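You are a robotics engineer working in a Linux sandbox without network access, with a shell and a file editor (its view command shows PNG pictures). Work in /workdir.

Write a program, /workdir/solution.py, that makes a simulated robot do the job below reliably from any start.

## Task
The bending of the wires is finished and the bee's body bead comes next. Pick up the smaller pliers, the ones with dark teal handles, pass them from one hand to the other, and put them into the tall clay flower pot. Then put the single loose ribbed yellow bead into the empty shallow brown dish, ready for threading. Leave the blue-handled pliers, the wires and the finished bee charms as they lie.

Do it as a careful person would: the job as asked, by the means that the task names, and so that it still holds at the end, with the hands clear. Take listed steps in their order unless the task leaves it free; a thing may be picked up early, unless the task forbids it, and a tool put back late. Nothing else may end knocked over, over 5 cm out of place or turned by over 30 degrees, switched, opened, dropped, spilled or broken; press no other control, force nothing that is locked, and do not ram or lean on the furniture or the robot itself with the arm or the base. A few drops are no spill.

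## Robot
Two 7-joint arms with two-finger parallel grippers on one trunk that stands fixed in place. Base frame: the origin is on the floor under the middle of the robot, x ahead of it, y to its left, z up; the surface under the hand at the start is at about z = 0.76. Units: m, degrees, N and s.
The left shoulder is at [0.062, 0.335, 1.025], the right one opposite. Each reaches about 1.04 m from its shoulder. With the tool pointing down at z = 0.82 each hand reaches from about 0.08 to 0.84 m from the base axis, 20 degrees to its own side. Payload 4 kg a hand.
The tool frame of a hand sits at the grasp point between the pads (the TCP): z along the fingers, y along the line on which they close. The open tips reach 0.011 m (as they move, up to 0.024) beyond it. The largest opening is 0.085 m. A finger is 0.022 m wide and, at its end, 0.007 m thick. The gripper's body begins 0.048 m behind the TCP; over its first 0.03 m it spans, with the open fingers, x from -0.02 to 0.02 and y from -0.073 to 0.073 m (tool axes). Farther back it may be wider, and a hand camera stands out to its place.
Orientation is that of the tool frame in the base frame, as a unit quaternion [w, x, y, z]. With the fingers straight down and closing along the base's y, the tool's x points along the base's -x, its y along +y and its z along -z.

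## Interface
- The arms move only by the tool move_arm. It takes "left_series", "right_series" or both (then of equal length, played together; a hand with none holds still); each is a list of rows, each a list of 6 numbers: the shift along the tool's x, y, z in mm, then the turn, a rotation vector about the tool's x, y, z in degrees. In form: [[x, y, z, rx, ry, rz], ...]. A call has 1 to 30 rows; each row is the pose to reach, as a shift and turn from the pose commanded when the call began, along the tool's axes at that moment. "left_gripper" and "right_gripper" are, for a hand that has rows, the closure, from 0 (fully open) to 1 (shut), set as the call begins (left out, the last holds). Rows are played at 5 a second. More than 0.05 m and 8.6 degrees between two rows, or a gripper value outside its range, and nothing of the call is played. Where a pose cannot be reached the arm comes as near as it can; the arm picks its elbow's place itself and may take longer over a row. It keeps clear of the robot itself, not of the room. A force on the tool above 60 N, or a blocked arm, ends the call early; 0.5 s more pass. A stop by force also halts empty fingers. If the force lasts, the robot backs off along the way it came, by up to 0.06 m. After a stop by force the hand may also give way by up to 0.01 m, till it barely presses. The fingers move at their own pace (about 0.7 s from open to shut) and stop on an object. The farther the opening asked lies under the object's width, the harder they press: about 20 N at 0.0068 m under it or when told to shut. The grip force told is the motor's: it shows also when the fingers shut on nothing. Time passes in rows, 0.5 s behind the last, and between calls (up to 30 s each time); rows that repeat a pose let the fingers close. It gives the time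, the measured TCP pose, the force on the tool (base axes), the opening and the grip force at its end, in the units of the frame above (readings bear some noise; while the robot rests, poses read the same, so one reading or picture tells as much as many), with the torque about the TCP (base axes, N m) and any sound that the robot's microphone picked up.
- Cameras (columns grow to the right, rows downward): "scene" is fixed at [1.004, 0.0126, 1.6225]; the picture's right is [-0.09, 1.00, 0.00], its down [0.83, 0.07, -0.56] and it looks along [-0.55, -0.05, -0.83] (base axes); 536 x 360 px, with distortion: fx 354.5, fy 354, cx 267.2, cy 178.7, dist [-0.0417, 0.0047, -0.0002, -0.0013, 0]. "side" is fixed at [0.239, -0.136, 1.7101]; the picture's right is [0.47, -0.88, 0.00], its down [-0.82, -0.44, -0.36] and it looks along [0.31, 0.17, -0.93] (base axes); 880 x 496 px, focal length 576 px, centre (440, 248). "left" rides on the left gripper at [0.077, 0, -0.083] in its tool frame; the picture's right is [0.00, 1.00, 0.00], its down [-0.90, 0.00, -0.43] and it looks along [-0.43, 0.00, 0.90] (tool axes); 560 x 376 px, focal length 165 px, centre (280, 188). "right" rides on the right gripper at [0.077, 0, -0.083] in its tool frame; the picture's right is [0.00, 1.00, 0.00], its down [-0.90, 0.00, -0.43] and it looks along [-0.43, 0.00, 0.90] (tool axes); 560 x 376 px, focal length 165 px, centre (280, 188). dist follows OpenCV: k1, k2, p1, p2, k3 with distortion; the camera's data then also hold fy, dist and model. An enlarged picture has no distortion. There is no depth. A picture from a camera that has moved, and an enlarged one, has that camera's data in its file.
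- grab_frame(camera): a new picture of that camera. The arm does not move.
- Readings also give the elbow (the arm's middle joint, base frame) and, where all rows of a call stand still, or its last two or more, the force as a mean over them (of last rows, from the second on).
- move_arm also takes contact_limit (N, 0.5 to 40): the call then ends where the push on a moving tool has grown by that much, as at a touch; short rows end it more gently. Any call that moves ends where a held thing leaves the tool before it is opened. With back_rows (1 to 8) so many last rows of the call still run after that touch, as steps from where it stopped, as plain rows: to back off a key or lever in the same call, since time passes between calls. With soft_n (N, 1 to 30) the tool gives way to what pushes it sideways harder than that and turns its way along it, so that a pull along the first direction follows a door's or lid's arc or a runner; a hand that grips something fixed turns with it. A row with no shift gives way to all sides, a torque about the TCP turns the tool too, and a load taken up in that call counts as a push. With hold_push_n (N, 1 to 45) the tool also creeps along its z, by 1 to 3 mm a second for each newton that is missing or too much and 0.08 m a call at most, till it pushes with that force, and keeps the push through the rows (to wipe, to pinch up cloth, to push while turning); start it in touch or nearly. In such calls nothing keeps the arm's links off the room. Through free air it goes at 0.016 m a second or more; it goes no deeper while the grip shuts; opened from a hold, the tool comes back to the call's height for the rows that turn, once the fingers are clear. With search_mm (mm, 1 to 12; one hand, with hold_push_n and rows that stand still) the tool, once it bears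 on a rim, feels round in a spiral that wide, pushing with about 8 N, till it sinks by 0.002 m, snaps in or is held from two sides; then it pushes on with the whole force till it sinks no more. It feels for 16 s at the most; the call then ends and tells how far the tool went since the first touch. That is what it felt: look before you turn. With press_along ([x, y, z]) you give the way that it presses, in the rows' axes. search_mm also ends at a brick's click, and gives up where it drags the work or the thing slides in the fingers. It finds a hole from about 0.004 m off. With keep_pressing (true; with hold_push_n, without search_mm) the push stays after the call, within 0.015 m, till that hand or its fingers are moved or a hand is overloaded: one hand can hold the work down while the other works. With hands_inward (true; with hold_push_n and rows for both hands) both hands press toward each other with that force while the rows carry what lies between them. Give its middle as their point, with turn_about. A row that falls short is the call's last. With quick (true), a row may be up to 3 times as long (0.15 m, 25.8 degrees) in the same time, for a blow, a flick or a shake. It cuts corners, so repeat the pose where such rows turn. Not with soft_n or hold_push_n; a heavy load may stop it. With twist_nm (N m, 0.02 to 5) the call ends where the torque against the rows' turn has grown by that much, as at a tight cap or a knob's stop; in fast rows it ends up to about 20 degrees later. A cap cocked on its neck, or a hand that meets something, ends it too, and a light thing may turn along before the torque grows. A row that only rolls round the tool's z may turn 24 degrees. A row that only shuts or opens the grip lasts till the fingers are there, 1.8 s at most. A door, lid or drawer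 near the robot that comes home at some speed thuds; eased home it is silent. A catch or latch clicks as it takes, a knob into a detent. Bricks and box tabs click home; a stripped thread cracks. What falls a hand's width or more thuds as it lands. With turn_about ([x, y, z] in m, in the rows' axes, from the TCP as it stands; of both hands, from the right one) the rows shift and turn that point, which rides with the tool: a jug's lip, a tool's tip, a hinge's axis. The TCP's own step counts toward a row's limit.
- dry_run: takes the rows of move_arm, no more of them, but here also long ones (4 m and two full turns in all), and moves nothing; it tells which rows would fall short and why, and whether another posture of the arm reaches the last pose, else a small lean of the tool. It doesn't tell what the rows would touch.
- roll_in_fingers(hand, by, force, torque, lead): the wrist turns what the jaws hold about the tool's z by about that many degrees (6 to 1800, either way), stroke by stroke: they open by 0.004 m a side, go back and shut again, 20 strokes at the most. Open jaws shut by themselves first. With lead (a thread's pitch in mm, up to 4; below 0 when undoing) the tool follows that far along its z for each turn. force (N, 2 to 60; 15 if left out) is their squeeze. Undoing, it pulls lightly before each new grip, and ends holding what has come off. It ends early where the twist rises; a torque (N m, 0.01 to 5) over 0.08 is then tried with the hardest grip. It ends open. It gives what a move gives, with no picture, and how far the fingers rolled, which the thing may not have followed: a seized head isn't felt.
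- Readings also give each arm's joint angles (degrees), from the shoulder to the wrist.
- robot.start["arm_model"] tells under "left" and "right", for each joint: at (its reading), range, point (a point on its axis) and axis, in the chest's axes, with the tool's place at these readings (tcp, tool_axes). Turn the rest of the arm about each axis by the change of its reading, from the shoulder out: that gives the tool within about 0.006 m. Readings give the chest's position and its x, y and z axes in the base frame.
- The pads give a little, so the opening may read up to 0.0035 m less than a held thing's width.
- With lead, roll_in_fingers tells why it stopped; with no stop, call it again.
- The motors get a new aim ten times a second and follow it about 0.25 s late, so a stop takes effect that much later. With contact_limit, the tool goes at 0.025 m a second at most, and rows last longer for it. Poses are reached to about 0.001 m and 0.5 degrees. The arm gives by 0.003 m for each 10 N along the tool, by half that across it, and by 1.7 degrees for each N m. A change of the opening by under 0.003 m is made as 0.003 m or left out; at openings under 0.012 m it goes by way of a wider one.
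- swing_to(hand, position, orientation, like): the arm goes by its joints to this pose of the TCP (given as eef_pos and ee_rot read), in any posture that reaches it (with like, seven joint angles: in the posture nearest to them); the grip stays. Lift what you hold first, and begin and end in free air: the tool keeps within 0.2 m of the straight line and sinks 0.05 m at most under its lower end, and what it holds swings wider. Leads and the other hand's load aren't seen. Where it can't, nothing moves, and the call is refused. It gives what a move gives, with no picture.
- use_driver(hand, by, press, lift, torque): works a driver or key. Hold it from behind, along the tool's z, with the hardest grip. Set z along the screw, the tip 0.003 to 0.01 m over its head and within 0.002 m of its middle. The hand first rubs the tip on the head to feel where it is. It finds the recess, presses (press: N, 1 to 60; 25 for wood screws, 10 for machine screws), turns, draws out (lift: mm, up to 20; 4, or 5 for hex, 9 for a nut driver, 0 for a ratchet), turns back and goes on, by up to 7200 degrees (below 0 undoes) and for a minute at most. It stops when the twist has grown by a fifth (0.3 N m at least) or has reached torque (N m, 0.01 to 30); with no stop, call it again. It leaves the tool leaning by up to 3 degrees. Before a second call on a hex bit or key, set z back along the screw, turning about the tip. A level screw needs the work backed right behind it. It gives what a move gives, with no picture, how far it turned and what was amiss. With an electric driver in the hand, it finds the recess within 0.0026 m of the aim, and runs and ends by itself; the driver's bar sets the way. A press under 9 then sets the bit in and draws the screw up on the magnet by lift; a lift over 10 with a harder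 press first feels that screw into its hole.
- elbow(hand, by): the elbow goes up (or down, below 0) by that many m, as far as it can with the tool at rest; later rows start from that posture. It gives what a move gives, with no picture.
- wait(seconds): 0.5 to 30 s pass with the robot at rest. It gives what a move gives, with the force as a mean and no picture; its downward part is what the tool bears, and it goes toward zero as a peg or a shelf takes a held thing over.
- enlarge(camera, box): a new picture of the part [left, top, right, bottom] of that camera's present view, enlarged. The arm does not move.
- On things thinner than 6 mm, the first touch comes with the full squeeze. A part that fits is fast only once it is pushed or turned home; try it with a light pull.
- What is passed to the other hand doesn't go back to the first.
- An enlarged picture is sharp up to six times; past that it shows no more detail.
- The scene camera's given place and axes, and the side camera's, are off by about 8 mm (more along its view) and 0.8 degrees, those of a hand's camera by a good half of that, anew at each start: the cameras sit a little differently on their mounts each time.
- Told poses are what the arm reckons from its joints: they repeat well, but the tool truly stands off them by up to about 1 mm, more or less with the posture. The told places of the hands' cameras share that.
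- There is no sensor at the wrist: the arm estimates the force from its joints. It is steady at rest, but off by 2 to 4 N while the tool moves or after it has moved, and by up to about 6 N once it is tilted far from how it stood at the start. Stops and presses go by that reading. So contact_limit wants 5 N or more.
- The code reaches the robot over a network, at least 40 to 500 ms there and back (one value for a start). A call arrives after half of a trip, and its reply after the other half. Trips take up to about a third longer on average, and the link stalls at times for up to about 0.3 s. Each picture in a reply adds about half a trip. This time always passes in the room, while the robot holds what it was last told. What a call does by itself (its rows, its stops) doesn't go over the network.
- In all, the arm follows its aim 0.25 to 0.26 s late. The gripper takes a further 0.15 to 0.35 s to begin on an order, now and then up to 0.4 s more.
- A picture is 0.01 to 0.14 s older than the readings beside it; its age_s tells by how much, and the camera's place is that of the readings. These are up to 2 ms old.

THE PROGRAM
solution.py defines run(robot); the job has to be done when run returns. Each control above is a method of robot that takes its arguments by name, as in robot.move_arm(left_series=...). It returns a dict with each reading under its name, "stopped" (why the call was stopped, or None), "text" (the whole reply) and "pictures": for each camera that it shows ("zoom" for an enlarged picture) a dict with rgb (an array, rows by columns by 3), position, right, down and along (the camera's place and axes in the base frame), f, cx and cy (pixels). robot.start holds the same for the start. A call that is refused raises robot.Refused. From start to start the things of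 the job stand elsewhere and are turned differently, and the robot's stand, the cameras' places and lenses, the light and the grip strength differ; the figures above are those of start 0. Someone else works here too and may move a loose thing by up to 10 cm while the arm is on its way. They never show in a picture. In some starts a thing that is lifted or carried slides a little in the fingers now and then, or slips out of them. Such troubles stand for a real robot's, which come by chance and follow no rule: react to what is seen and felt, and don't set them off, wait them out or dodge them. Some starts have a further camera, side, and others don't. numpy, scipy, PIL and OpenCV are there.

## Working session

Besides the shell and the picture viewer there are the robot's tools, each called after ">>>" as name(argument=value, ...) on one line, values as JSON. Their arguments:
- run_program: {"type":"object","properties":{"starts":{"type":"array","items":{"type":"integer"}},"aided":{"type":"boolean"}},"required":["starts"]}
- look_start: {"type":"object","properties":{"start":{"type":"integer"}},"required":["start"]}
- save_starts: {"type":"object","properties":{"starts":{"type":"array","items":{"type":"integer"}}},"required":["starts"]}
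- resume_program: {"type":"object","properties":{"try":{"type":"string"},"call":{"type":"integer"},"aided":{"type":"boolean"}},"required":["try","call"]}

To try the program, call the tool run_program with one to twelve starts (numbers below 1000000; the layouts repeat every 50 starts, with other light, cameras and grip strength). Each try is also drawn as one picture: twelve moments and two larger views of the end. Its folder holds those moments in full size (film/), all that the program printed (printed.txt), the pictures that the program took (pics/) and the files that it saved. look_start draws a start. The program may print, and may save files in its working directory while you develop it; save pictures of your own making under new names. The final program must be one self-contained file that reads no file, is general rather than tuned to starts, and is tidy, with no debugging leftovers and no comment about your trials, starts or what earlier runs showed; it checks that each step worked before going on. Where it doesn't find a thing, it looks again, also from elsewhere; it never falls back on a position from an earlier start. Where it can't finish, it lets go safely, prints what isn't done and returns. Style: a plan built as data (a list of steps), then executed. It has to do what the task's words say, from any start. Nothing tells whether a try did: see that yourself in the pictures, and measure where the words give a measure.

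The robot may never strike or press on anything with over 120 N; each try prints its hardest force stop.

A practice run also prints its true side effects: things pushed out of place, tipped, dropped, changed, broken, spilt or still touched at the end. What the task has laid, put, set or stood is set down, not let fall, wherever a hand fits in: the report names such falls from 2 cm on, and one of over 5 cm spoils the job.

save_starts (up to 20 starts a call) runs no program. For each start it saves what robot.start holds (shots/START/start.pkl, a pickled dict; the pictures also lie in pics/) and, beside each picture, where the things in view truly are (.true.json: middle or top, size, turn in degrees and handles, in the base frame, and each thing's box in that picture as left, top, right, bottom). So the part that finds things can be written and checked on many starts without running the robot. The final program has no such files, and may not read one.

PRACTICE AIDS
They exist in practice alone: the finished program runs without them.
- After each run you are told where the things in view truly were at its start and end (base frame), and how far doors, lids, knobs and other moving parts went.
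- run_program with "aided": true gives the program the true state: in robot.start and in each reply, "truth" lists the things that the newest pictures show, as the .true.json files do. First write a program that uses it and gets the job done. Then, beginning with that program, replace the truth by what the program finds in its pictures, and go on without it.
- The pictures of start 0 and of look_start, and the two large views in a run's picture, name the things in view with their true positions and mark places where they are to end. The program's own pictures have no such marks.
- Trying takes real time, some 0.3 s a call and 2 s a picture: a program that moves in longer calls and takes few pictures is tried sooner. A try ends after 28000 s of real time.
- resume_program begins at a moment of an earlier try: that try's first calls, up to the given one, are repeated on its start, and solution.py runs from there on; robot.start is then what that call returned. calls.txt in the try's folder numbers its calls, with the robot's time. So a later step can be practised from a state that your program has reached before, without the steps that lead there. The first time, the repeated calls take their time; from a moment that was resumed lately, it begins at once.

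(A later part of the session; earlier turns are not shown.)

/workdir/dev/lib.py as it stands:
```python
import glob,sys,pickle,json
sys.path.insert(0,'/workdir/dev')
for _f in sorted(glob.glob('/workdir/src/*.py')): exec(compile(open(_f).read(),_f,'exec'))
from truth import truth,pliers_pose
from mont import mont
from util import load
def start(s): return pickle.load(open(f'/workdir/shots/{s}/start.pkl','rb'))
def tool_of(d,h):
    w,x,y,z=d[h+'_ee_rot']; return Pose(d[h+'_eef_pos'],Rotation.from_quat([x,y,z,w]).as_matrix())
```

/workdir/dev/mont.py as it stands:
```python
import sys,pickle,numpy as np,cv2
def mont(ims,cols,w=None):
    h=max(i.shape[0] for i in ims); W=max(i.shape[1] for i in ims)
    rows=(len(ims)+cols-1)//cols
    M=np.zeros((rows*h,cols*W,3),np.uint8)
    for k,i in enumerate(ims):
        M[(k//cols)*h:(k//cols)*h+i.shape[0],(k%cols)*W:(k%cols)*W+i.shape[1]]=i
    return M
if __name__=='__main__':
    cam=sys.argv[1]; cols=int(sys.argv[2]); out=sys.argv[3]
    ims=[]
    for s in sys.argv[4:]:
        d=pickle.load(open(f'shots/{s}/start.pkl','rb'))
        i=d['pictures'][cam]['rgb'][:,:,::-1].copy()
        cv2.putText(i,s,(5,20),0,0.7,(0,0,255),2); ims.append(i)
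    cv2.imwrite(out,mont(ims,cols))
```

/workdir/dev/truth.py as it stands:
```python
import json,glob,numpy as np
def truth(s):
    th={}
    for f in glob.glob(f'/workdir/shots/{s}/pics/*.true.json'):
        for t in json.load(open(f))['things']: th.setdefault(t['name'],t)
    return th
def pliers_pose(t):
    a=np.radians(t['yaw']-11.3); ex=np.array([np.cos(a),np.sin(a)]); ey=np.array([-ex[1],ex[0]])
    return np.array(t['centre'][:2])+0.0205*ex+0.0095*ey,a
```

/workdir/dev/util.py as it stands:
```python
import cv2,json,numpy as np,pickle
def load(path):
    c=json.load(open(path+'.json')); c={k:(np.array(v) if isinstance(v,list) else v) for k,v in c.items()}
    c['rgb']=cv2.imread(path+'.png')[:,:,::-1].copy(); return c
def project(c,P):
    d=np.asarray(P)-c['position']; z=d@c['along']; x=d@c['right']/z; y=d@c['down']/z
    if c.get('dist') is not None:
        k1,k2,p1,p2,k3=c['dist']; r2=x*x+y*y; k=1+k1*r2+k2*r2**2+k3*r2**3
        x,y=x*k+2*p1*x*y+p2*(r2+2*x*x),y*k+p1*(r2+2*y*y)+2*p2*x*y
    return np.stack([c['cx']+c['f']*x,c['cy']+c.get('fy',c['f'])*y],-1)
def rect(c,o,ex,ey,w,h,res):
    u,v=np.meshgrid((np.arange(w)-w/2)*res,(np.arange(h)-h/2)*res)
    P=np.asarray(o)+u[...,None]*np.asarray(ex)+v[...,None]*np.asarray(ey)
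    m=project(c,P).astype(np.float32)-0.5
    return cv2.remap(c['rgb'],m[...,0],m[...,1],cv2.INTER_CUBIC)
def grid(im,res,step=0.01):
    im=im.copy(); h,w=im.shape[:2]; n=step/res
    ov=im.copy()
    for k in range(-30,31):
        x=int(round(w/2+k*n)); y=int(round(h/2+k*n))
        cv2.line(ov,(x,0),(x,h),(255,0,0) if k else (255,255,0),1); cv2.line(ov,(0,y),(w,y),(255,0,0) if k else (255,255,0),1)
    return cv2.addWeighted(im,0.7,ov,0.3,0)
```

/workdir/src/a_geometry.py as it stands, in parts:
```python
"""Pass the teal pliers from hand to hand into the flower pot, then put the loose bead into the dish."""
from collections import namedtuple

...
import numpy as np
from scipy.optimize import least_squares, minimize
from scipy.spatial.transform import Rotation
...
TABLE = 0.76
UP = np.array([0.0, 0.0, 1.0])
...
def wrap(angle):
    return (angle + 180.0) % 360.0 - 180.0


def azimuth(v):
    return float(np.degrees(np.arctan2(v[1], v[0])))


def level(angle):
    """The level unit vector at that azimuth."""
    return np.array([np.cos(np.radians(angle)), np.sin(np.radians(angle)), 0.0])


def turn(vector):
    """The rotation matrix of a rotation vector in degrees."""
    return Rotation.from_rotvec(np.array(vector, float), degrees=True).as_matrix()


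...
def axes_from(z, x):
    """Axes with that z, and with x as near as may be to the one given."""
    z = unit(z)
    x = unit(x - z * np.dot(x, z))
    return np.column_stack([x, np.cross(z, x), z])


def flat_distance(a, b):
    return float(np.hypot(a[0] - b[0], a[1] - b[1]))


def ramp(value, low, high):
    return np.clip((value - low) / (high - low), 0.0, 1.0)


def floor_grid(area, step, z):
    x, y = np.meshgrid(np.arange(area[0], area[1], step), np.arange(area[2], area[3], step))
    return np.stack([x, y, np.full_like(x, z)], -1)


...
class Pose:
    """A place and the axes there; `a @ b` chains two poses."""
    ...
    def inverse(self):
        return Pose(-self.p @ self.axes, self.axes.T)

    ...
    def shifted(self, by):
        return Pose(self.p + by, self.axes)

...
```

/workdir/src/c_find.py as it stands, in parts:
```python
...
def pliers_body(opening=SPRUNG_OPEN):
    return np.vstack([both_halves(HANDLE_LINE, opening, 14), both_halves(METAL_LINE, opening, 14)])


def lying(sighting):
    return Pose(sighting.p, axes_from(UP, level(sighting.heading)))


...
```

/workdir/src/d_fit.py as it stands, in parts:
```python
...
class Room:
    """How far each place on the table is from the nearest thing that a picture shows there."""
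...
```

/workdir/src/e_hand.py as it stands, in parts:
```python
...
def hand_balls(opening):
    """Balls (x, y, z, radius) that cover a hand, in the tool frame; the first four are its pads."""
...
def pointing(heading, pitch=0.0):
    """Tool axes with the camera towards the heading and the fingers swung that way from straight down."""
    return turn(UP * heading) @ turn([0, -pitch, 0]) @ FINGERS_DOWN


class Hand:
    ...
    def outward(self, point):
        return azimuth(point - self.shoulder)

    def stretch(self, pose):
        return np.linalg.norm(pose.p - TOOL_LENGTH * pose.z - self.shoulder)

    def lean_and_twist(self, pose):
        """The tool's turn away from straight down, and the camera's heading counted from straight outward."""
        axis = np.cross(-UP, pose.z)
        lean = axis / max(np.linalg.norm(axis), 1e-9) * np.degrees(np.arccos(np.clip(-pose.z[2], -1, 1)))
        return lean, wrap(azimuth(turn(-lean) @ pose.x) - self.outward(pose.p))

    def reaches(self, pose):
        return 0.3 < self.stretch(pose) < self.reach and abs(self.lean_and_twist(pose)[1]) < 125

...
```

View /workdir/pics/sides.png

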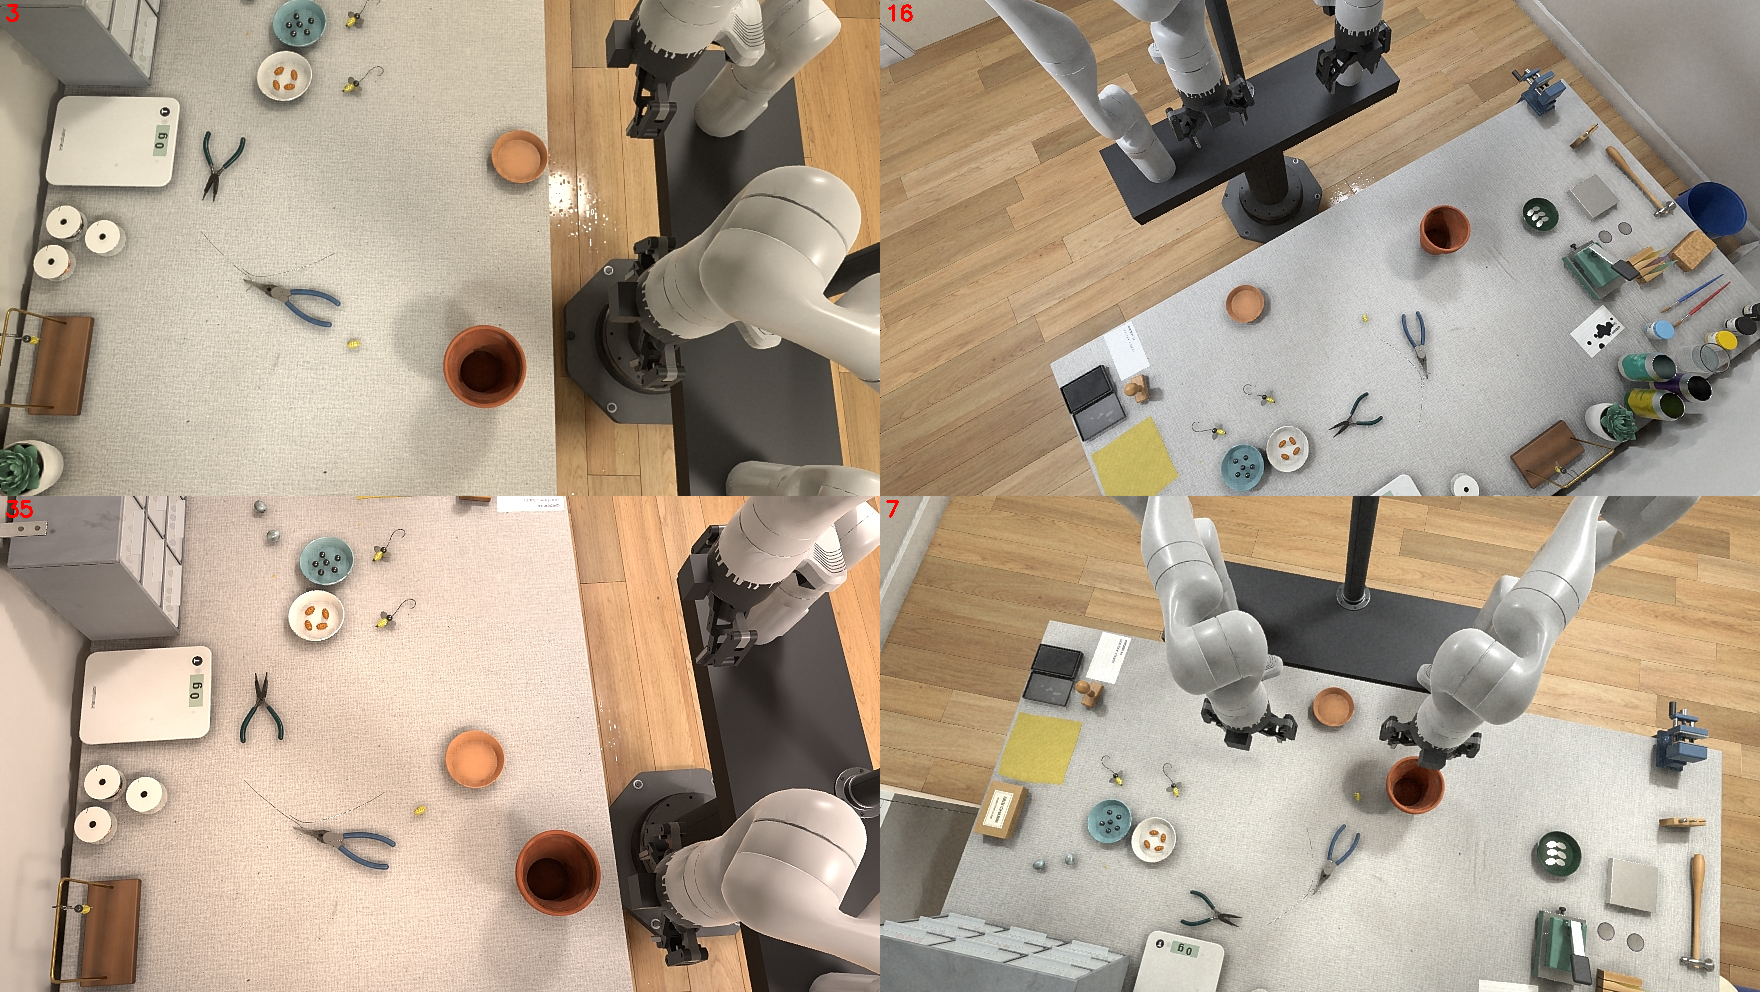

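```bash
cd /workdir; cat > src/f_plan.py <<'EOF'
# ----------------------------------------------------------------------------- choosing poses

# A place to grip a lying thing, in its own frame: the point, the azimuth of the part that goes between
# the pads, that part's width, and how much worse than the best site it is.
Site = namedtuple("Site", "point along width cost")
JOINT = Site(np.zeros(3), 0.0, 0.0145, 0.0)
HANDLE_MIDDLES = [Site(np.array([-0.038, side * 0.023, 0]), -side * 29.0, 0.0096, 1.0) for side in (1, -1)]
HANDLE_ENDS = [Site(np.array([-0.066, side * 0.0325, 0]), -side * 4.0, 0.0096, 2.0) for side in (1, -1)]
BEAD_SITES = [Site(np.zeros(3), 0.0, 0.0105, 0.0), Site(np.zeros(3), 90.0, 0.0195, 2.0)]
BEAD_BODY = np.array([(x, 0.0, 0.0) for x in (-0.005, 0.0, 0.005)])

# A way to grip. skew: how far the thing has to turn to lie square between the pads; lean: how far the
# fingers point along the thing's x; held: the thing's pose in the tool frame once it is gripped.
Grasp = namedtuple("Grasp", "hand site pose pitch opening skew lean held cost")
Obstacle = namedtuple("Obstacle", "centre radius top")
PITCHES = [0, 6, -6, 12, -12, 18, -18, 22, -24, 26, -30, 30, 34, 38, 42, 46, 50, 54]


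def cheapest(options):
    return min(options, key=lambda option: option[-1], default=None)


def obstacle_gap(pose, opening, obstacles):
    """The least distance from a hand to the obstacles, each taken as an upright cylinder."""
    balls = hand_balls(opening)
    centres, gap = pose.place(balls[:, :3]), 1.0
    for centre, radius, top in obstacles:
        beside, above = np.hypot(*(centres - centre)[:, :2].T) - radius, centres[:, 2] - top
        gap = min(gap, (np.hypot(np.maximum(beside, 0), np.maximum(above, 0)) - balls[:, 3]).min())
    return gap


def hands_gap(pose, opening, other_pose, other_opening):
    a, b = hand_balls(opening), hand_balls(other_opening)
    apart = np.linalg.norm(pose.place(a[:, :3])[:, None] - other_pose.place(b[:, :3]), axis=-1)
    return (apart - a[:, 3:] - b[:, 3]).min()


def strain(hand, pose):
    """How awkward a pose is for an arm; infinite where it is out of reach."""
    if not hand.reaches(pose):
        return np.inf
    lean, twist = hand.lean_and_twist(pose)
    return (np.linalg.norm(lean) / 45) ** 2 + (twist / 95) ** 4 + ramp(hand.stretch(pose), 0.70, ARM_REACH)


def fingertips_at(point, heading, pitch, floor):
    """The tool pose with the shut fingertips just clear of the floor and their low part centred on the point."""
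    slant, low_side, depth = np.radians(max(abs(pitch), 0.01)), (-1 if pitch >= 0 else 1), 0.004
    chord = min(depth / np.tan(slant), 2 * PAD_HALF_WIDTH * np.cos(slant)) - depth * np.tan(slant)
    corner = np.array([point[0], point[1], floor + 0.0012 * np.cos(2 * slant)]) + low_side * chord / 2 * level(heading)
    axes = pointing(heading, pitch)
    return Pose(corner - axes @ [low_side * PAD_HALF_WIDTH, 0, TIP_REACH], axes)


def footprint(point, heading, opening):
    """Points on the table under the two fingers."""
    spots = [(x, side * (opening / 2 + y), 0) for x in (-0.011, -0.005, 0, 0.005, 0.011)
             for y in (0, 0.008) for side in (1, -1)]
    return Pose(point, turn(UP * heading)).place(spots)


def grasps(hand, place, body, sites, skews, obstacles, room=None):
    """All the ways for a hand to grip a thing that lies at the place."""
    points = place.place(body)
    for site, skew, flip in product(sites, skews, (0, 180)):
        point, heading = place.place(site.point), azimuth(place.x) + site.along + skew + flip
        if abs(wrap(heading - hand.outward(point))) > 120:
            continue
        for opening in site.width + np.array([0.02, 0.028, 0.036]):
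            feet = footprint(point, heading, opening)
            if np.linalg.norm((feet[:, None] - points)[..., :2], axis=-1).min() > 0.0115:
                break
        else:
            continue
        squared = Pose(point, turn(UP * skew)) @ Pose(place.p - point, place.axes)
        cost = site.cost + (skew / 15) ** 2
        if room is not None:
            cost += 4 * ramp(room.at(feet).min(), 0.006, 0.0)
            cost += 3 * abs(skew) / 20 * ramp(room.at(squared.place(body)).min(), 0.007, 0.002)
        for pitch in PITCHES:
            pose = fingertips_at(point, heading, pitch, TABLE)
            gap = obstacle_gap(pose, opening, obstacles) if hand.stretch(pose) < hand.reach else 0.0
            effort = strain(hand, pose) if gap > 0.004 else np.inf
            if effort < np.inf:
                lean = float(np.degrees(np.arcsin(pose.z @ squared.x)))
                yield Grasp(hand, site, pose, pitch, opening, skew, lean, pose.inverse() @ squared,
                            cost + effort + 4 * ramp(gap, 0.03, 0.004))


def passing_grasp(hand, pliers, obstacles, room=None):
    """A grip on the joint, which shuts the pliers and leaves their handles free for the other hand."""
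    found = grasps(hand, pliers, pliers_body(), [JOINT], range(-12, 13, 4), obstacles, room)
    return cheapest(grasp for grasp in found if -40.5 < grasp.lean < 22.5)


def potting_grasp(hand, pliers, obstacles, room=None):
    """A slanting grip on a handle's end, with which the pliers can be stood in the pot."""
    found = grasps(hand, pliers, pliers_body(), HANDLE_ENDS, range(-12, 13, 4), obstacles, room)
    return cheapest(grasp for grasp in found if grasp.lean > 36)


def fetching_grasp(hand, pliers, obstacles, room=None):
    """Any grip that lifts the pliers."""
    sites = [JOINT] + HANDLE_MIDDLES + HANDLE_ENDS
    return cheapest(grasps(hand, pliers, pliers_body(), sites, range(-42, 43, 6), obstacles, room))


def bead_grasp(hand, bead, obstacles, room=None):
    return cheapest(grasps(hand, bead, BEAD_BODY, BEAD_SITES, range(-40, 41, 8), obstacles, room))


def handier_place(grasp, next_grasp, obstacles, room):
    """The tool pose that lays the gripped pliers on a free spot from which next_grasp can take them."""
    hand, now = grasp.hand, grasp.pose @ grasp.held
    spots = floor_grid((0.4, 0.8, -0.4, 0.4), 0.025, now.p[2]).reshape(-1, 3)
    body, options = np.vstack([pliers_body(), footprint(np.zeros(3), 0.0, 0.05)]), []
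    for angle in range(-165, 181, 15):
        turned = turn(UP * angle)
        clear = room.at(spots[:, None] + body @ (turned @ now.axes).T).min(1)
        for spot, space in zip(spots[clear > 0.02], clear[clear > 0.02]):
            cost = abs(angle) / 60 + flat_distance(spot, now.p) / 0.15 + 3 * ramp(space, 0.05, 0.02)
            options.append((Pose(spot, turned @ now.axes), cost + 3 * ramp(flat_distance(spot, hand.shoulder), 0.62, 0.8)))
    fitting = []
    for place, cost in sorted(options, key=lambda option: option[-1]):
        tool = place @ grasp.held.inverse()
        if strain(hand, tool) < 4 and obstacle_gap(tool, 0.05, obstacles) > 0.03:
            again = next_grasp(hand, place, obstacles)
            if again is not None and again.skew == 0 and again.cost < again.site.cost + 2:
                fitting.append((tool, cost + strain(hand, tool) + again.cost))
            if len(fitting) == 12:
                break
    return cheapest(fitting)[0] if fitting else None


def springing(side):
    """How the shut pliers' frame turns when they spring open with the handle on that side held fast."""
    return Pose(np.zeros(3), turn(UP * side * SPRUNG_OPEN / 2))


def handle_grip(side):
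    """The pose, in the shut pliers' frame, of a tool that pinches the end of one handle from behind."""
    return springing(side) @ Pose([-0.085, side * 0.031, 0], axes_from([1, 0, 0], [0, side, 0]))


def meeting(giver, taker, held, obstacles):
    """Where the giver holds the pliers out, and on which side of them the taker grips."""
    start, options = (giver.pose @ held).p, []

    def spot_cost(spot):
        way = start + np.linspace(0, 1, 12)[:, None] * (spot - start)
        nearest = min(np.hypot(*(way - centre)[:, :2].T).min() - radius for centre, radius, _ in obstacles)
        beside = min(flat_distance(spot, centre) - radius for centre, radius, _ in obstacles)
        return 2 * ramp(nearest, 0.1, 0.0) + 4 * ramp(beside, 0.16, 0.0) + flat_distance(spot, (0.55, -0.05 * taker.side)) / 0.15

    for spot in sorted(floor_grid((0.45, 0.71, -0.25, 0.26), 0.05, 0.935).reshape(-1, 3), key=spot_cost)[:6]:
        for heading, slope in product(range(-140, -39, 20), range(15, 61, 15)):
            nose = turn(UP * heading * taker.side) @ turn([0, slope, 0])
            pliers = Pose(spot, nose)
            tool = pliers @ held.inverse()
            cost = spot_cost(spot) + strain(giver, tool)
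            for side in (1, -1) if cost < np.inf else ():
                grip = pliers @ handle_grip(side)
                gap = min(hands_gap(tool, 0.04, grip, 0.04), obstacle_gap(tool, 0.04, obstacles),
                          obstacle_gap(grip, 0.04, obstacles))
                total = cost + strain(taker, grip) + strain(taker, vantage(pliers, side)) + 5 * ramp(gap, 0.03, 0.0)
                if total < np.inf:
                    options.append((tool, side, total))
    return cheapest(options)


def vantage(pliers, side):
    """Where the taker stands to see the flat side of the handles."""
    return (pliers @ handle_grip(side)).shifted(-0.13 * pliers.x + 0.07 * pliers.z)


def pot_room(points, pot):
    """How far points are from the inner wall of the pot; those above its rim are free."""
    wall = np.interp(points[..., 2], [POT_FLOOR, POT_RIM, POT_RIM + 0.02], [0.033, POT_MOUTH, POT_MOUTH + 0.02])
    return wall - np.linalg.norm((points - pot)[..., :2], axis=-1)


def standing(hand, held, pot):
    """The tool pose that stands the pliers on their nose in the pot."""
    body, balls, options = pliers_body(), hand_balls(0.026), []
    shifts = floor_grid((-0.03, 0.031, -0.03, 0.031), 0.004, 0.0).reshape(-1, 3)
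    for heading, lean, towards in product(range(0, 360, 15), (10, 17, 24), range(0, 360, 45)):
        axes = turn(UP * heading) @ turn(level(towards) * lean) @ turn([0, 90, 0])
        points = body @ axes.T
        origin = np.array([pot[0], pot[1], POT_FLOOR + 0.001 - points[:, 2].min()])
        tool = Pose(origin, axes) @ held.inverse()
        if not hand.reaches(tool):
            continue
        centres = tool.place(balls[:, :3]) + shifts[:, None]
        to_rim = np.hypot(np.linalg.norm((centres - pot)[..., :2], axis=-1) - 0.0565,
                          np.maximum(centres[..., 2] - POT_RIM + 0.004, 0)) - 0.005 - balls[:, 3]
        margins = np.minimum(pot_room(origin + points + shifts[:, None], pot).min(1) - HANDLE_RADIUS, to_rim.min(1))
        tool = tool.shifted(shifts[np.argmax(margins)])
        cost = strain(hand, tool) + strain(hand, tool.shifted(-ENTRY * axes[:, 0])) + 1.5 * axes[0, 2] ** 2
        if margins.max() > 0.002 and cost < np.inf:
            options.append((tool, cost - margins.max() / 0.003))
    return cheapest(options)


def laying(hand, held, dish, obstacles):
    """The tool pose that lays the bead in the middle of the dish."""
    options = []
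    for twist, pitch in product(range(-100, 101, 20), PITCHES):
        tool = fingertips_at(dish, hand.outward(dish) + twist, pitch, DISH_FLOOR)
        bead = tool @ held
        tool = tool.shifted(UP * max(DISH_FLOOR + BEAD_RADIUS - bead.place(BEAD_BODY)[:, 2].min(), 0.0))
        gap = obstacle_gap(tool, 0.035, obstacles)
        cost = strain(hand, tool) + 4 * ramp(gap, 0.04, 0.004) + 4 * bead.x[2] ** 2
        if gap > 0.004 and cost < np.inf:
            options.append((tool, cost))
    return cheapest(options)


EOF
sed -i 's/^from collections import namedtuple/from collections import namedtuple\nfrom itertools import product/; s/import least_squares, minimize/import least_squares/' src/a_geometry.py
sed -i 's/^PITCHES = .*/&\nENTRY = 0.14  # length of the straight way into the pot/' src/f_plan.py
cat > dev/t_plan.py <<'EOF'
import sys,time; sys.path.insert(0,'dev')
from lib import *
from multiprocessing import Pool
class R: pass
def one(s):
    r=R(); r.start=start(s); rig=Rig(r); T=truth(s); t0=time.time()
    p,a=pliers_pose(T['round nose pliers']); pl=lying(Sighting(np.r_[p,PLIERS_HEIGHT],np.degrees(a),1))
    pot=np.r_[T['clay plant pot']['centre'][:2],TABLE]; dish=np.r_[T['bead dish']['centre'][:2],TABLE]
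    obs=[Obstacle(pot,0.061,POT_RIM),Obstacle(dish,0.05,0.781)]
    out=f'{s:2d} '
    def d(g): return 'none' if g is None else f'{g.hand.name[0]} u{g.site.point[0]*1000:.0f}/{g.site.along:.0f} p{g.pitch} sk{g.skew} ln{g.lean:.0f} o{g.opening*1000:.0f} c{g.cost:.1f}'
    g=passing_grasp(rig.right,pl,obs); out+='pass['+d(g)+'] '
    if g is None:
        g=fetching_grasp(rig.right,pl,obs); out+='fetch['+d(g)+'] '
        if g:
            v=rig.first_views['side']; room=Room(v,(0.3,0.95,-0.5,0.5),pl.place(pliers_body()),0.02)
            tool=handier_place(g,passing_grasp,obs,room)
            if tool is None: out+='NOPLACE '; g=None
            else:
                q=tool@g.held; out+=f'-> {q.p[:2].round(2)} turn {wrap(azimuth(q.x)-azimuth(pl.x)):.0f} '
                g=passing_grasp(rig.right,q,obs); out+=d(g)
    if g:
        x,y,z,w=Rotation.from_matrix(g.pose.axes).as_quat()
        rig.readings=dict(rig.readings,right_eef_pos=g.pose.p,right_ee_rot=[w,x,y,z])
        m=meeting(rig.right,rig.left,g.held,obs)
        if m:
            q=m[0]@g.held; grip=q@handle_grip(m[1])
            out+=f' meet {q.p[:2].round(2)} h{azimuth(q.x):.0f} sl{-np.degrees(np.arcsin(q.x[2])):.0f} tw{rig.right.lean_and_twist(m[0])[1]:.0f}/{rig.left.lean_and_twist(grip)[1]:.0f} gap{hands_gap(m[0],.04,grip,.04)*1000:.0f} c{m[2]:.1f}'
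        else: out+=' NOMEET'
    held=handle_grip(1).inverse()@springing(1)
    st=standing(rig.left,held,pot)
    if st:
        q=st[0]@held; out+=f' | stand h{azimuth(st[0].x):.0f} tilt{np.degrees(np.arccos(-st[0].z[2])):.0f} m{(pot_room(q.place(pliers_body()),pot).min()-HANDLE_RADIUS)*1000:.0f}'
    else: out+=' NOSTAND'
    b=T['ribbed bead']; bp=lying(Sighting(np.r_[b['centre'][:2],TABLE+BEAD_RADIUS],b['yaw'],1))
    for h in(rig.right,rig.left):
        g=bead_grasp(h,bp,obs); l=g and laying(h,g.held,dish,obs[:1]); out+=f' | {d(g)} {l and round(l[1],1)}'
    return out+f' t{time.time()-t0:.0f}'
with Pool(8) as P:
    for o in P.imap(one,[int(a) for a in sys.argv[1:]] or range(50)): print(o)
EOF
nproc; time OMP_NUM_THREADS=1 python3 dev/t_plan.py
```

```text
2
 0 pass[r u0/0 p0 sk0 ln0 o42 c0.0]  meet [ 0.7 -0.1] h-80 sl45 tw81/45 gap44 c5.0 | stand h-15 tilt10 m10 | r u0/0 p22 sk0 ln-22 o30 c0.2 0.2 | l u0/90 p34 sk0 ln-0 o40 c2.6 0.0 t4
 1 pass[r u0/0 p0 sk0 ln0 o42 c0.0]  meet [ 0.6 -0. ] h-100 sl60 tw50/21 gap44 c4.0 | stand h-15 tilt10 m10 | r u0/0 p26 sk0 ln-26 o30 c0.3 0.2 | l u0/0 p46 sk0 ln-46 o30 c1.1 0.7 t4
 2 pass[r u0/0 p38 sk0 ln-38 o42 c0.9]  meet [ 0.55 -0.05] h-120 sl45 tw31/7 gap52 c6.7 | stand h-15 tilt10 m10 | r u0/0 p0 sk0 ln0 o30 c0.0 0.0 | l u0/0 p18 sk-8 ln18 o30 c1.7 0.1 t6
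 3 pass[none] fetch[r u-38/-29 p50 sk-12 ln42 o38 c2.9] -> [ 0.68 -0.22] turn -12 r u0/0 p0 sk0 ln-0 o42 c0.1 meet [ 0.6  -0.05] h-60 sl60 tw-86/66 gap50 c4.3 | stand h-15 tilt10 m10 | r u0/0 p18 sk0 ln18 o30 c0.2 0.1 | l u0/0 p0 sk0 ln0 o30 c0.0 0.0 t13
 4 pass[r u0/0 p12 sk0 ln12 o42 c0.2]  meet [ 0.45 -0.1 ] h-40 sl60 tw-69/-83 gap42 c5.1 | stand h-15 tilt10 m10 | r u0/90 p18 sk0 ln0 o40 c2.2 0.0 | l u0/0 p12 sk0 ln12 o30 c0.1 0.1 t4
 5 pass[r u0/0 p18 sk0 ln-18 o42 c0.2]  meet [ 0.5  -0.15] h-120 sl45 tw38/17 gap52 c4.8 | stand h0 tilt10 m10 | r u0/0 p18 sk8 ln-18 o30 c1.3 0.1 | l u0/0 p50 sk8 ln-50 o30 c1.5 0.9 t4
 6 pass[r u0/0 p22 sk4 ln-22 o42 c0.5]  meet [ 0.55 -0.05] h-120 sl45 tw31/7 gap51 c4.3 | stand h-15 tilt10 m10 | r u0/0 p30 sk-16 ln30 o30 c1.8 0.3 | l u0/0 p22 sk0 ln-22 o30 c0.3 0.5 t5
 7 pass[r u0/0 p22 sk-12 ln22 o50 c1.3]  meet [ 0.55 -0.05] h-60 sl60 tw-89/68 gap26 c3.6 | stand h-15 tilt10 m10 | r u0/0 p42 sk8 ln-42 o30 c1.8 0.7 | l u0/0 p42 sk8 ln-42 o30 c2.1 0.7 t6
 8 pass[r u0/0 p0 sk0 ln0 o42 c0.0]  meet [0.7  0.05] h-80 sl60 tw70/33 gap44 c4.5 | stand h-15 tilt10 m10 | r u0/0 p42 sk8 ln42 o30 c1.2 0.6 | none None t5
 9 pass[r u0/0 p6 sk0 ln6 o42 c0.2]  meet [ 0.7  -0.15] h-80 sl45 tw-94/48 gap45 c5.5 | stand h0 tilt10 m10 | r u0/0 p22 sk0 ln-22 o30 c0.2 0.2 | l u0/0 p50 sk-16 ln-50 o30 c2.5 0.9 t3
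10 pass[r u0/0 p0 sk0 ln0 o42 c0.1]  meet [ 0.45 -0.15] h-40 sl60 tw-63/-79 gap50 c4.9 | stand h-15 tilt10 m10 | r u0/0 p12 sk0 ln12 o30 c0.1 0.1 | l u0/0 p50 sk-8 ln50 o30 c1.5 0.9 t6
11 pass[r u0/0 p18 sk0 ln-18 o42 c0.2]  meet [ 0.45 -0.25] h-120 sl45 tw51/26 gap52 c5.6 | stand h-15 tilt10 m10 | r u0/0 p0 sk0 ln0 o30 c0.0 0.0 | l u0/90 p26 sk0 ln-0 o40 c2.3 0.0 t4
12 pass[none] fetch[r u-38/29 p34 sk0 ln29 o30 c1.6] -> [ 0.68 -0.4 ] turn 0 r u0/0 p0 sk0 ln-0 o42 c0.0 meet [ 0.7  -0.15] h-80 sl45 tw-95/48 gap50 c7.4 | stand h-15 tilt10 m10 | r u0/0 p22 sk0 ln22 o30 c0.2 0.2 | l u0/0 p22 sk0 ln22 o30 c0.3 0.2 t10
13 pass[r u0/0 p26 sk8 ln-26 o50 c1.0]  meet [ 0.55 -0.  ] h-120 sl45 tw27/3 gap51 c5.1 | stand h-15 tilt10 m10 | r u0/0 p6 sk8 ln6 o30 c0.9 0.0 | l u0/0 p18 sk0 ln18 o30 c0.2 0.1 t5
14 pass[r u0/0 p26 sk0 ln-26 o42 c0.3]  meet [ 0.65 -0.1 ] h-100 sl45 tw60/26 gap51 c5.5 | stand h-15 tilt10 m10 | r u0/0 p0 sk0 ln0 o30 c0.2 0.0 | l u0/0 p0 sk0 ln0 o30 c0.1 0.0 t6
15 pass[r u0/0 p0 sk-4 ln0 o42 c0.5]  meet [ 0.7 -0. ] h-80 sl60 tw74/37 gap44 c5.3 | stand h-15 tilt10 m10 | r u0/0 p12 sk0 ln-12 o30 c0.1 0.1 | l u0/90 p12 sk0 ln0 o40 c2.1 0.0 t5
16 pass[none] fetch[r u-38/-29 p54 sk-18 ln-45 o38 c4.2] -> [ 0.68 -0.17] turn -18 r u0/0 p0 sk0 ln0 o42 c0.1 meet [ 0.55 -0.05] h-100 sl60 tw51/27 gap44 c2.9 | stand h-15 tilt10 m10 | r u0/0 p12 sk0 ln12 o30 c0.1 0.1 | l u0/0 p18 sk0 ln18 o30 c0.2 0.3 t13
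17 pass[r u0/0 p12 sk0 ln-12 o42 c0.2]  meet [0.6  0.05] h-100 sl60 tw46/17 gap54 c4.5 | stand h-15 tilt10 m10 | r u0/0 p6 sk0 ln-6 o30 c0.0 0.0 | l u0/0 p6 sk0 ln-6 o30 c0.2 0.0 t5
18 pass[none] fetch[r u0/0 p46 sk6 ln46 o50 c1.2] -> [ 0.68 -0.22] turn 6 r u0/0 p0 sk0 ln-0 o42 c0.0 meet [ 0.45 -0.2 ] h-40 sl60 tw-57/-77 gap50 c5.0 | stand h-15 tilt10 m10 | r u0/0 p12 sk0 ln12 o30 c0.1 0.1 | l u0/90 p22 sk0 ln0 o40 c2.2 0.0 t12
19 pass[none] fetch[r u-38/29 p50 sk12 ln42 o38 c3.0] -> [ 0.68 -0.35] turn 12 r u0/0 p0 sk0 ln0 o42 c0.1 meet [ 0.5  -0.15] h-40 sl60 tw-61/-83 gap50 c4.9 | stand h-15 tilt10 m10 | r u0/0 p22 sk0 ln22 o30 c0.3 0.2 | l u0/0 p30 sk0 ln30 o30 c0.4 0.3 t10
20 pass[none] fetch[r u-38/29 p30 sk6 ln26 o30 c1.7] -> [ 0.68 -0.27] turn 21 r u0/0 p0 sk0 ln-0 o42 c0.2 meet [ 0.6  -0.15] h-60 sl60 tw-77/73 gap50 c4.6 | stand h-15 tilt10 m10 | r u0/0 p6 sk0 ln6 o30 c0.0 0.0 | l u0/90 p38 sk0 ln0 o40 c2.7 0.5 t21
21 pass[r u0/0 p22 sk4 ln22 o42 c0.7]  meet [ 0.6 -0.1] h-60 sl60 tw-82/69 gap26 c3.9 | stand h-15 tilt10 m10 | r u0/0 p0 sk0 ln0 o30 c0.2 0.0 | l u0/0 p6 sk0 ln6 o30 c0.2 0.0 t5
22 pass[r u0/0 p0 sk0 ln0 o42 c0.0]  meet [ 0.45 -0.2 ] h-40 sl60 tw-57/-77 gap50 c5.1 | stand h-15 tilt10 m10 | r u0/90 p34 sk0 ln-0 o40 c2.6 0.0 | l u0/90 p50 sk-8 ln-0 o40 c3.7 0.0 t4
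23 pass[none] fetch[r u0/0 p42 sk6 ln42 o50 c1.2] -> [ 0.68 -0.27] turn 6 r u0/0 p0 sk0 ln0 o42 c0.0 meet [ 0.45 -0.15] h-40 sl60 tw-63/-79 gap50 c4.9 | stand h-15 tilt10 m10 | r u0/90 p26 sk0 ln0 o40 c2.4 0.0 | l u0/0 p54 sk8 ln-54 o30 c2.5 1.0 t11
24 pass[r u0/0 p12 sk0 ln-12 o42 c0.1]  meet [0.45 0.1 ] h-100 sl60 tw33/18 gap54 c6.2 | stand h15 tilt10 m9 | r u0/90 p34 sk0 ln-0 o40 c2.6 0.0 | l u0/90 p54 sk-16 ln-0 o40 c4.8 0.0 t3
25 pass[r u0/0 p6 sk4 ln6 o42 c0.4]  meet [ 0.6  -0.05] h-60 sl60 tw-86/66 gap45 c3.9 | stand h-15 tilt10 m10 | r u0/0 p12 sk0 ln-12 o30 c0.6 0.1 | l u0/0 p18 sk0 ln-18 o30 c0.2 0.1 t4
26 pass[r u0/0 p0 sk0 ln0 o42 c0.0]  meet [ 0.7 -0. ] h-80 sl60 tw74/37 gap44 c4.3 | stand h-15 tilt10 m10 | r u0/0 p6 sk0 ln6 o30 c0.6 0.0 | l u0/0 p22 sk0 ln22 o30 c0.2 0.2 t5
27 pass[r u0/0 p0 sk0 ln0 o42 c0.0]  meet [0.55 0.05] h-120 sl60 tw22/-1 gap44 c3.5 | stand h-15 tilt10 m10 | r u0/0 p38 sk0 ln38 o30 c0.7 0.5 | l u0/90 p54 sk8 ln0 o40 c3.7 0.0 t4
28 pass[none] fetch[r u0/0 p46 sk0 ln46 o42 c1.0] -> [ 0.65 -0.27] turn 0 r u0/0 p0 sk0 ln-0 o42 c0.0 meet [0.55 0.05] h-60 sl60 tw-96/60 gap50 c6.8 | stand h-15 tilt10 m10 | r u0/0 p6 sk0 ln6 o30 c0.0 0.0 | l u0/0 p0 sk0 ln0 o30 c0.0 0.1 t8
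29 pass[r u0/0 p12 sk0 ln-12 o42 c0.1]  meet [ 0.55 -0.05] h-100 sl60 tw52/27 gap54 c3.7 | stand h-15 tilt10 m10 | r u0/0 p0 sk0 ln0 o30 c0.7 0.0 | l u0/0 p0 sk0 ln0 o30 c0.0 0.0 t6
30 pass[r u0/0 p0 sk-12 ln0 o50 c3.4]  meet [0.6  0.15] h-100 sl60 tw39/7 gap44 c4.8 | stand h-15 tilt10 m10 | r u0/0 p18 sk0 ln18 o30 c0.2 0.1 | none None t4
31 pass[r u0/0 p0 sk0 ln0 o42 c0.0]  meet [0.55 0.1 ] h-120 sl60 tw19/-6 gap44 c3.8 | stand h-15 tilt10 m10 | r u0/0 p26 sk8 ln26 o30 c0.7 0.2 | l u0/0 p30 sk0 ln30 o30 c0.4 0.3 t4
32 pass[r u0/0 p38 sk4 ln-38 o42 c1.0]  meet [ 0.55 -0.  ] h-120 sl45 tw26/3 gap52 c5.8 | stand h-15 tilt10 m10 | r u0/0 p6 sk0 ln-6 o30 c0.0 0.0 | l u0/0 p26 sk0 ln-26 o30 c0.4 0.2 t6
33 pass[none] fetch[r u-38/-29 p50 sk-6 ln42 o30 c2.4] -> [ 0.68 -0.27] turn -6 r u0/0 p0 sk0 ln0 o42 c0.1 meet [ 0.45 -0.25] h-40 sl60 tw-50/-74 gap50 c5.5 | stand h-15 tilt10 m10 | r u0/90 p0 sk-8 ln0 o40 c2.3 0.0 | l u0/0 p6 sk0 ln-6 o30 c2.5 0.0 t12
34 pass[r u0/0 p38 sk-12 ln-38 o50 c1.8]  meet [0.65 0.15] h-100 sl45 tw42/6 gap52 c7.0 | stand h15 tilt10 m10 | r u0/0 p12 sk0 ln-12 o30 c0.1 0.1 | l u0/0 p54 sk-16 ln-54 o30 c3.1 1.0 t5
35 pass[none] fetch[r u-38/-29 p54 sk-24 ln-45 o46 c5.6] -> [ 0.68 -0.25] turn -24 r u0/0 p0 sk0 ln0 o42 c0.2 meet [ 0.45 -0.25] h-120 sl45 tw49/26 gap44 c4.7 | stand h-15 tilt10 m10 | r u0/0 p6 sk0 ln6 o30 c0.0 0.0 | l u0/0 p12 sk0 ln12 o30 c0.2 0.1 t14
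36 pass[none] fetch[r u-38/-29 p38 sk-12 ln33 o38 c2.5] -> [ 0.63 -0.1 ] turn -27 r u0/0 p0 sk0 ln0 o42 c0.2 meet [ 0.55 -0.05] h-60 sl60 tw-88/68 gap50 c4.1 | stand h-15 tilt10 m9 | r u0/0 p6 sk0 ln-6 o30 c0.0 0.0 | l u0/0 p50 sk-8 ln-50 o30 c1.5 0.9 t15
37 pass[none] fetch[r u0/0 p38 sk0 ln38 o42 c0.7] -> [ 0.63 -0.1 ] turn 0 r u0/0 p0 sk0 ln-0 o42 c0.0 meet [ 0.6 -0. ] h-60 sl60 tw-90/62 gap50 c4.4 | stand h-15 tilt10 m10 | r u0/90 p42 sk0 ln0 o40 c2.9 0.0 | l u0/0 p18 sk0 ln18 o30 c0.2 0.1 t8
38 pass[r u0/0 p22 sk-8 ln22 o50 c0.9]  meet [ 0.6  -0.15] h-60 sl60 tw-77/73 gap26 c4.2 | stand h-15 tilt10 m10 | r u0/0 p22 sk0 ln22 o30 c0.2 0.2 | l u0/90 p46 sk0 ln-0 o40 c3.1 0.9 t4
39 pass[r u0/0 p22 sk8 ln22 o50 c1.0]  meet [0.6  0.05] h-60 sl60 tw-94/57 gap26 c4.3 | stand h-15 tilt10 m10 | r u0/0 p18 sk0 ln-18 o30 c0.2 0.1 | l u0/0 p12 sk0 ln-12 o30 c0.1 0.1 t4
40 pass[r u0/0 p34 sk0 ln-34 o42 c0.6]  meet [ 0.5  -0.25] h-100 sl45 tw71/43 gap51 c7.2 | stand h-15 tilt10 m10 | r u0/0 p26 sk0 ln26 o30 c0.3 0.2 | l u0/0 p42 sk-8 ln42 o30 c1.8 0.6 t4
41 pass[r u0/0 p12 sk0 ln12 o42 c0.1]  meet [ 0.6  -0.15] h-60 sl60 tw-77/73 gap42 c4.0 | stand h-15 tilt10 m10 | r u0/0 p0 sk0 ln0 o30 c0.0 0.7 | l u0/0 p26 sk0 ln-26 o30 c0.3 0.4 t4
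42 pass[none] fetch[r u-38/29 p46 sk0 ln39 o30 c2.0] -> [ 0.65 -0.35] turn 0 r u0/0 p0 sk0 ln0 o42 c0.0 meet [ 0.45 -0.25] h-40 sl60 tw-50/-74 gap50 c6.4 | stand h-15 tilt10 m10 | r u0/0 p26 sk0 ln26 o30 c0.4 0.2 | l u0/90 p26 sk0 ln-0 o40 c2.3 0.0 t9
43 pass[r u0/0 p12 sk0 ln-12 o42 c0.1]  meet [ 0.45 -0.25] h-120 sl45 tw50/26 gap54 c5.8 | stand h-15 tilt10 m10 | r u0/0 p46 sk8 ln46 o30 c1.8 0.7 | l u0/0 p54 sk8 ln54 o30 c1.7 1.0 t4
44 pass[r u0/0 p22 sk-8 ln22 o50 c1.4]  meet [ 0.55 -0.05] h-60 sl60 tw-88/68 gap26 c3.6 | stand h-15 tilt10 m10 | r u0/0 p0 sk0 ln0 o30 c0.2 0.0 | l u0/0 p0 sk0 ln0 o30 c0.0 0.0 t5
45 pass[none] fetch[r u-38/-29 p42 sk-6 ln-36 o30 c2.1] -> [ 0.65 -0.15] turn -6 r u0/0 p0 sk0 ln-0 o42 c0.2 meet [ 0.7 -0. ] h-80 sl60 tw74/37 gap44 c4.2 | stand h-15 tilt10 m10 | r u0/0 p6 sk0 ln-6 o30 c0.1 0.0 | l u0/90 p34 sk0 ln0 o40 c2.6 0.0 t6
46 pass[none] fetch[r u0/0 p34 sk0 ln34 o42 c0.6] -> [ 0.65 -0.17] turn 0 r u0/0 p0 sk0 ln0 o42 c0.0 meet [ 0.6  -0.05] h-60 sl60 tw-86/66 gap50 c4.2 | stand h-15 tilt10 m10 | r u0/0 p0 sk0 ln0 o30 c0.3 0.0 | l u0/0 p0 sk0 ln0 o30 c0.0 0.0 t6
47 pass[r u0/0 p22 sk-4 ln22 o42 c0.3]  meet [ 0.6 -0.2] h-80 sl60 tw-92/55 gap26 c4.5 | stand h-15 tilt10 m10 | r u0/0 p6 sk0 ln-6 o30 c0.0 0.0 | l u0/0 p50 sk-16 ln-50 o30 c2.4 0.9 t3
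48 pass[r u0/0 p6 sk0 ln6 o42 c0.0]  meet [0.55 0.1 ] h-60 sl60 tw-100/55 gap45 c5.3 | stand h15 tilt10 m10 | r u0/0 p26 sk0 ln26 o30 c0.4 0.2 | l u0/0 p18 sk0 ln18 o30 c0.3 0.1 t2
49 pass[r u0/0 p38 sk12 ln-38 o50 c1.7]  meet [ 0.65 -0.05] h-100 sl45 tw56/23 gap52 c7.7 | stand h-15 tilt10 m10 | r u0/0 p30 sk0 ln30 o30 c0.5 0.3 | l u0/90 p42 sk0 ln-0 o40 c2.9 0.0 t2
real	1m0.620s
user	1m40.923s
sys	0m9.604s
```

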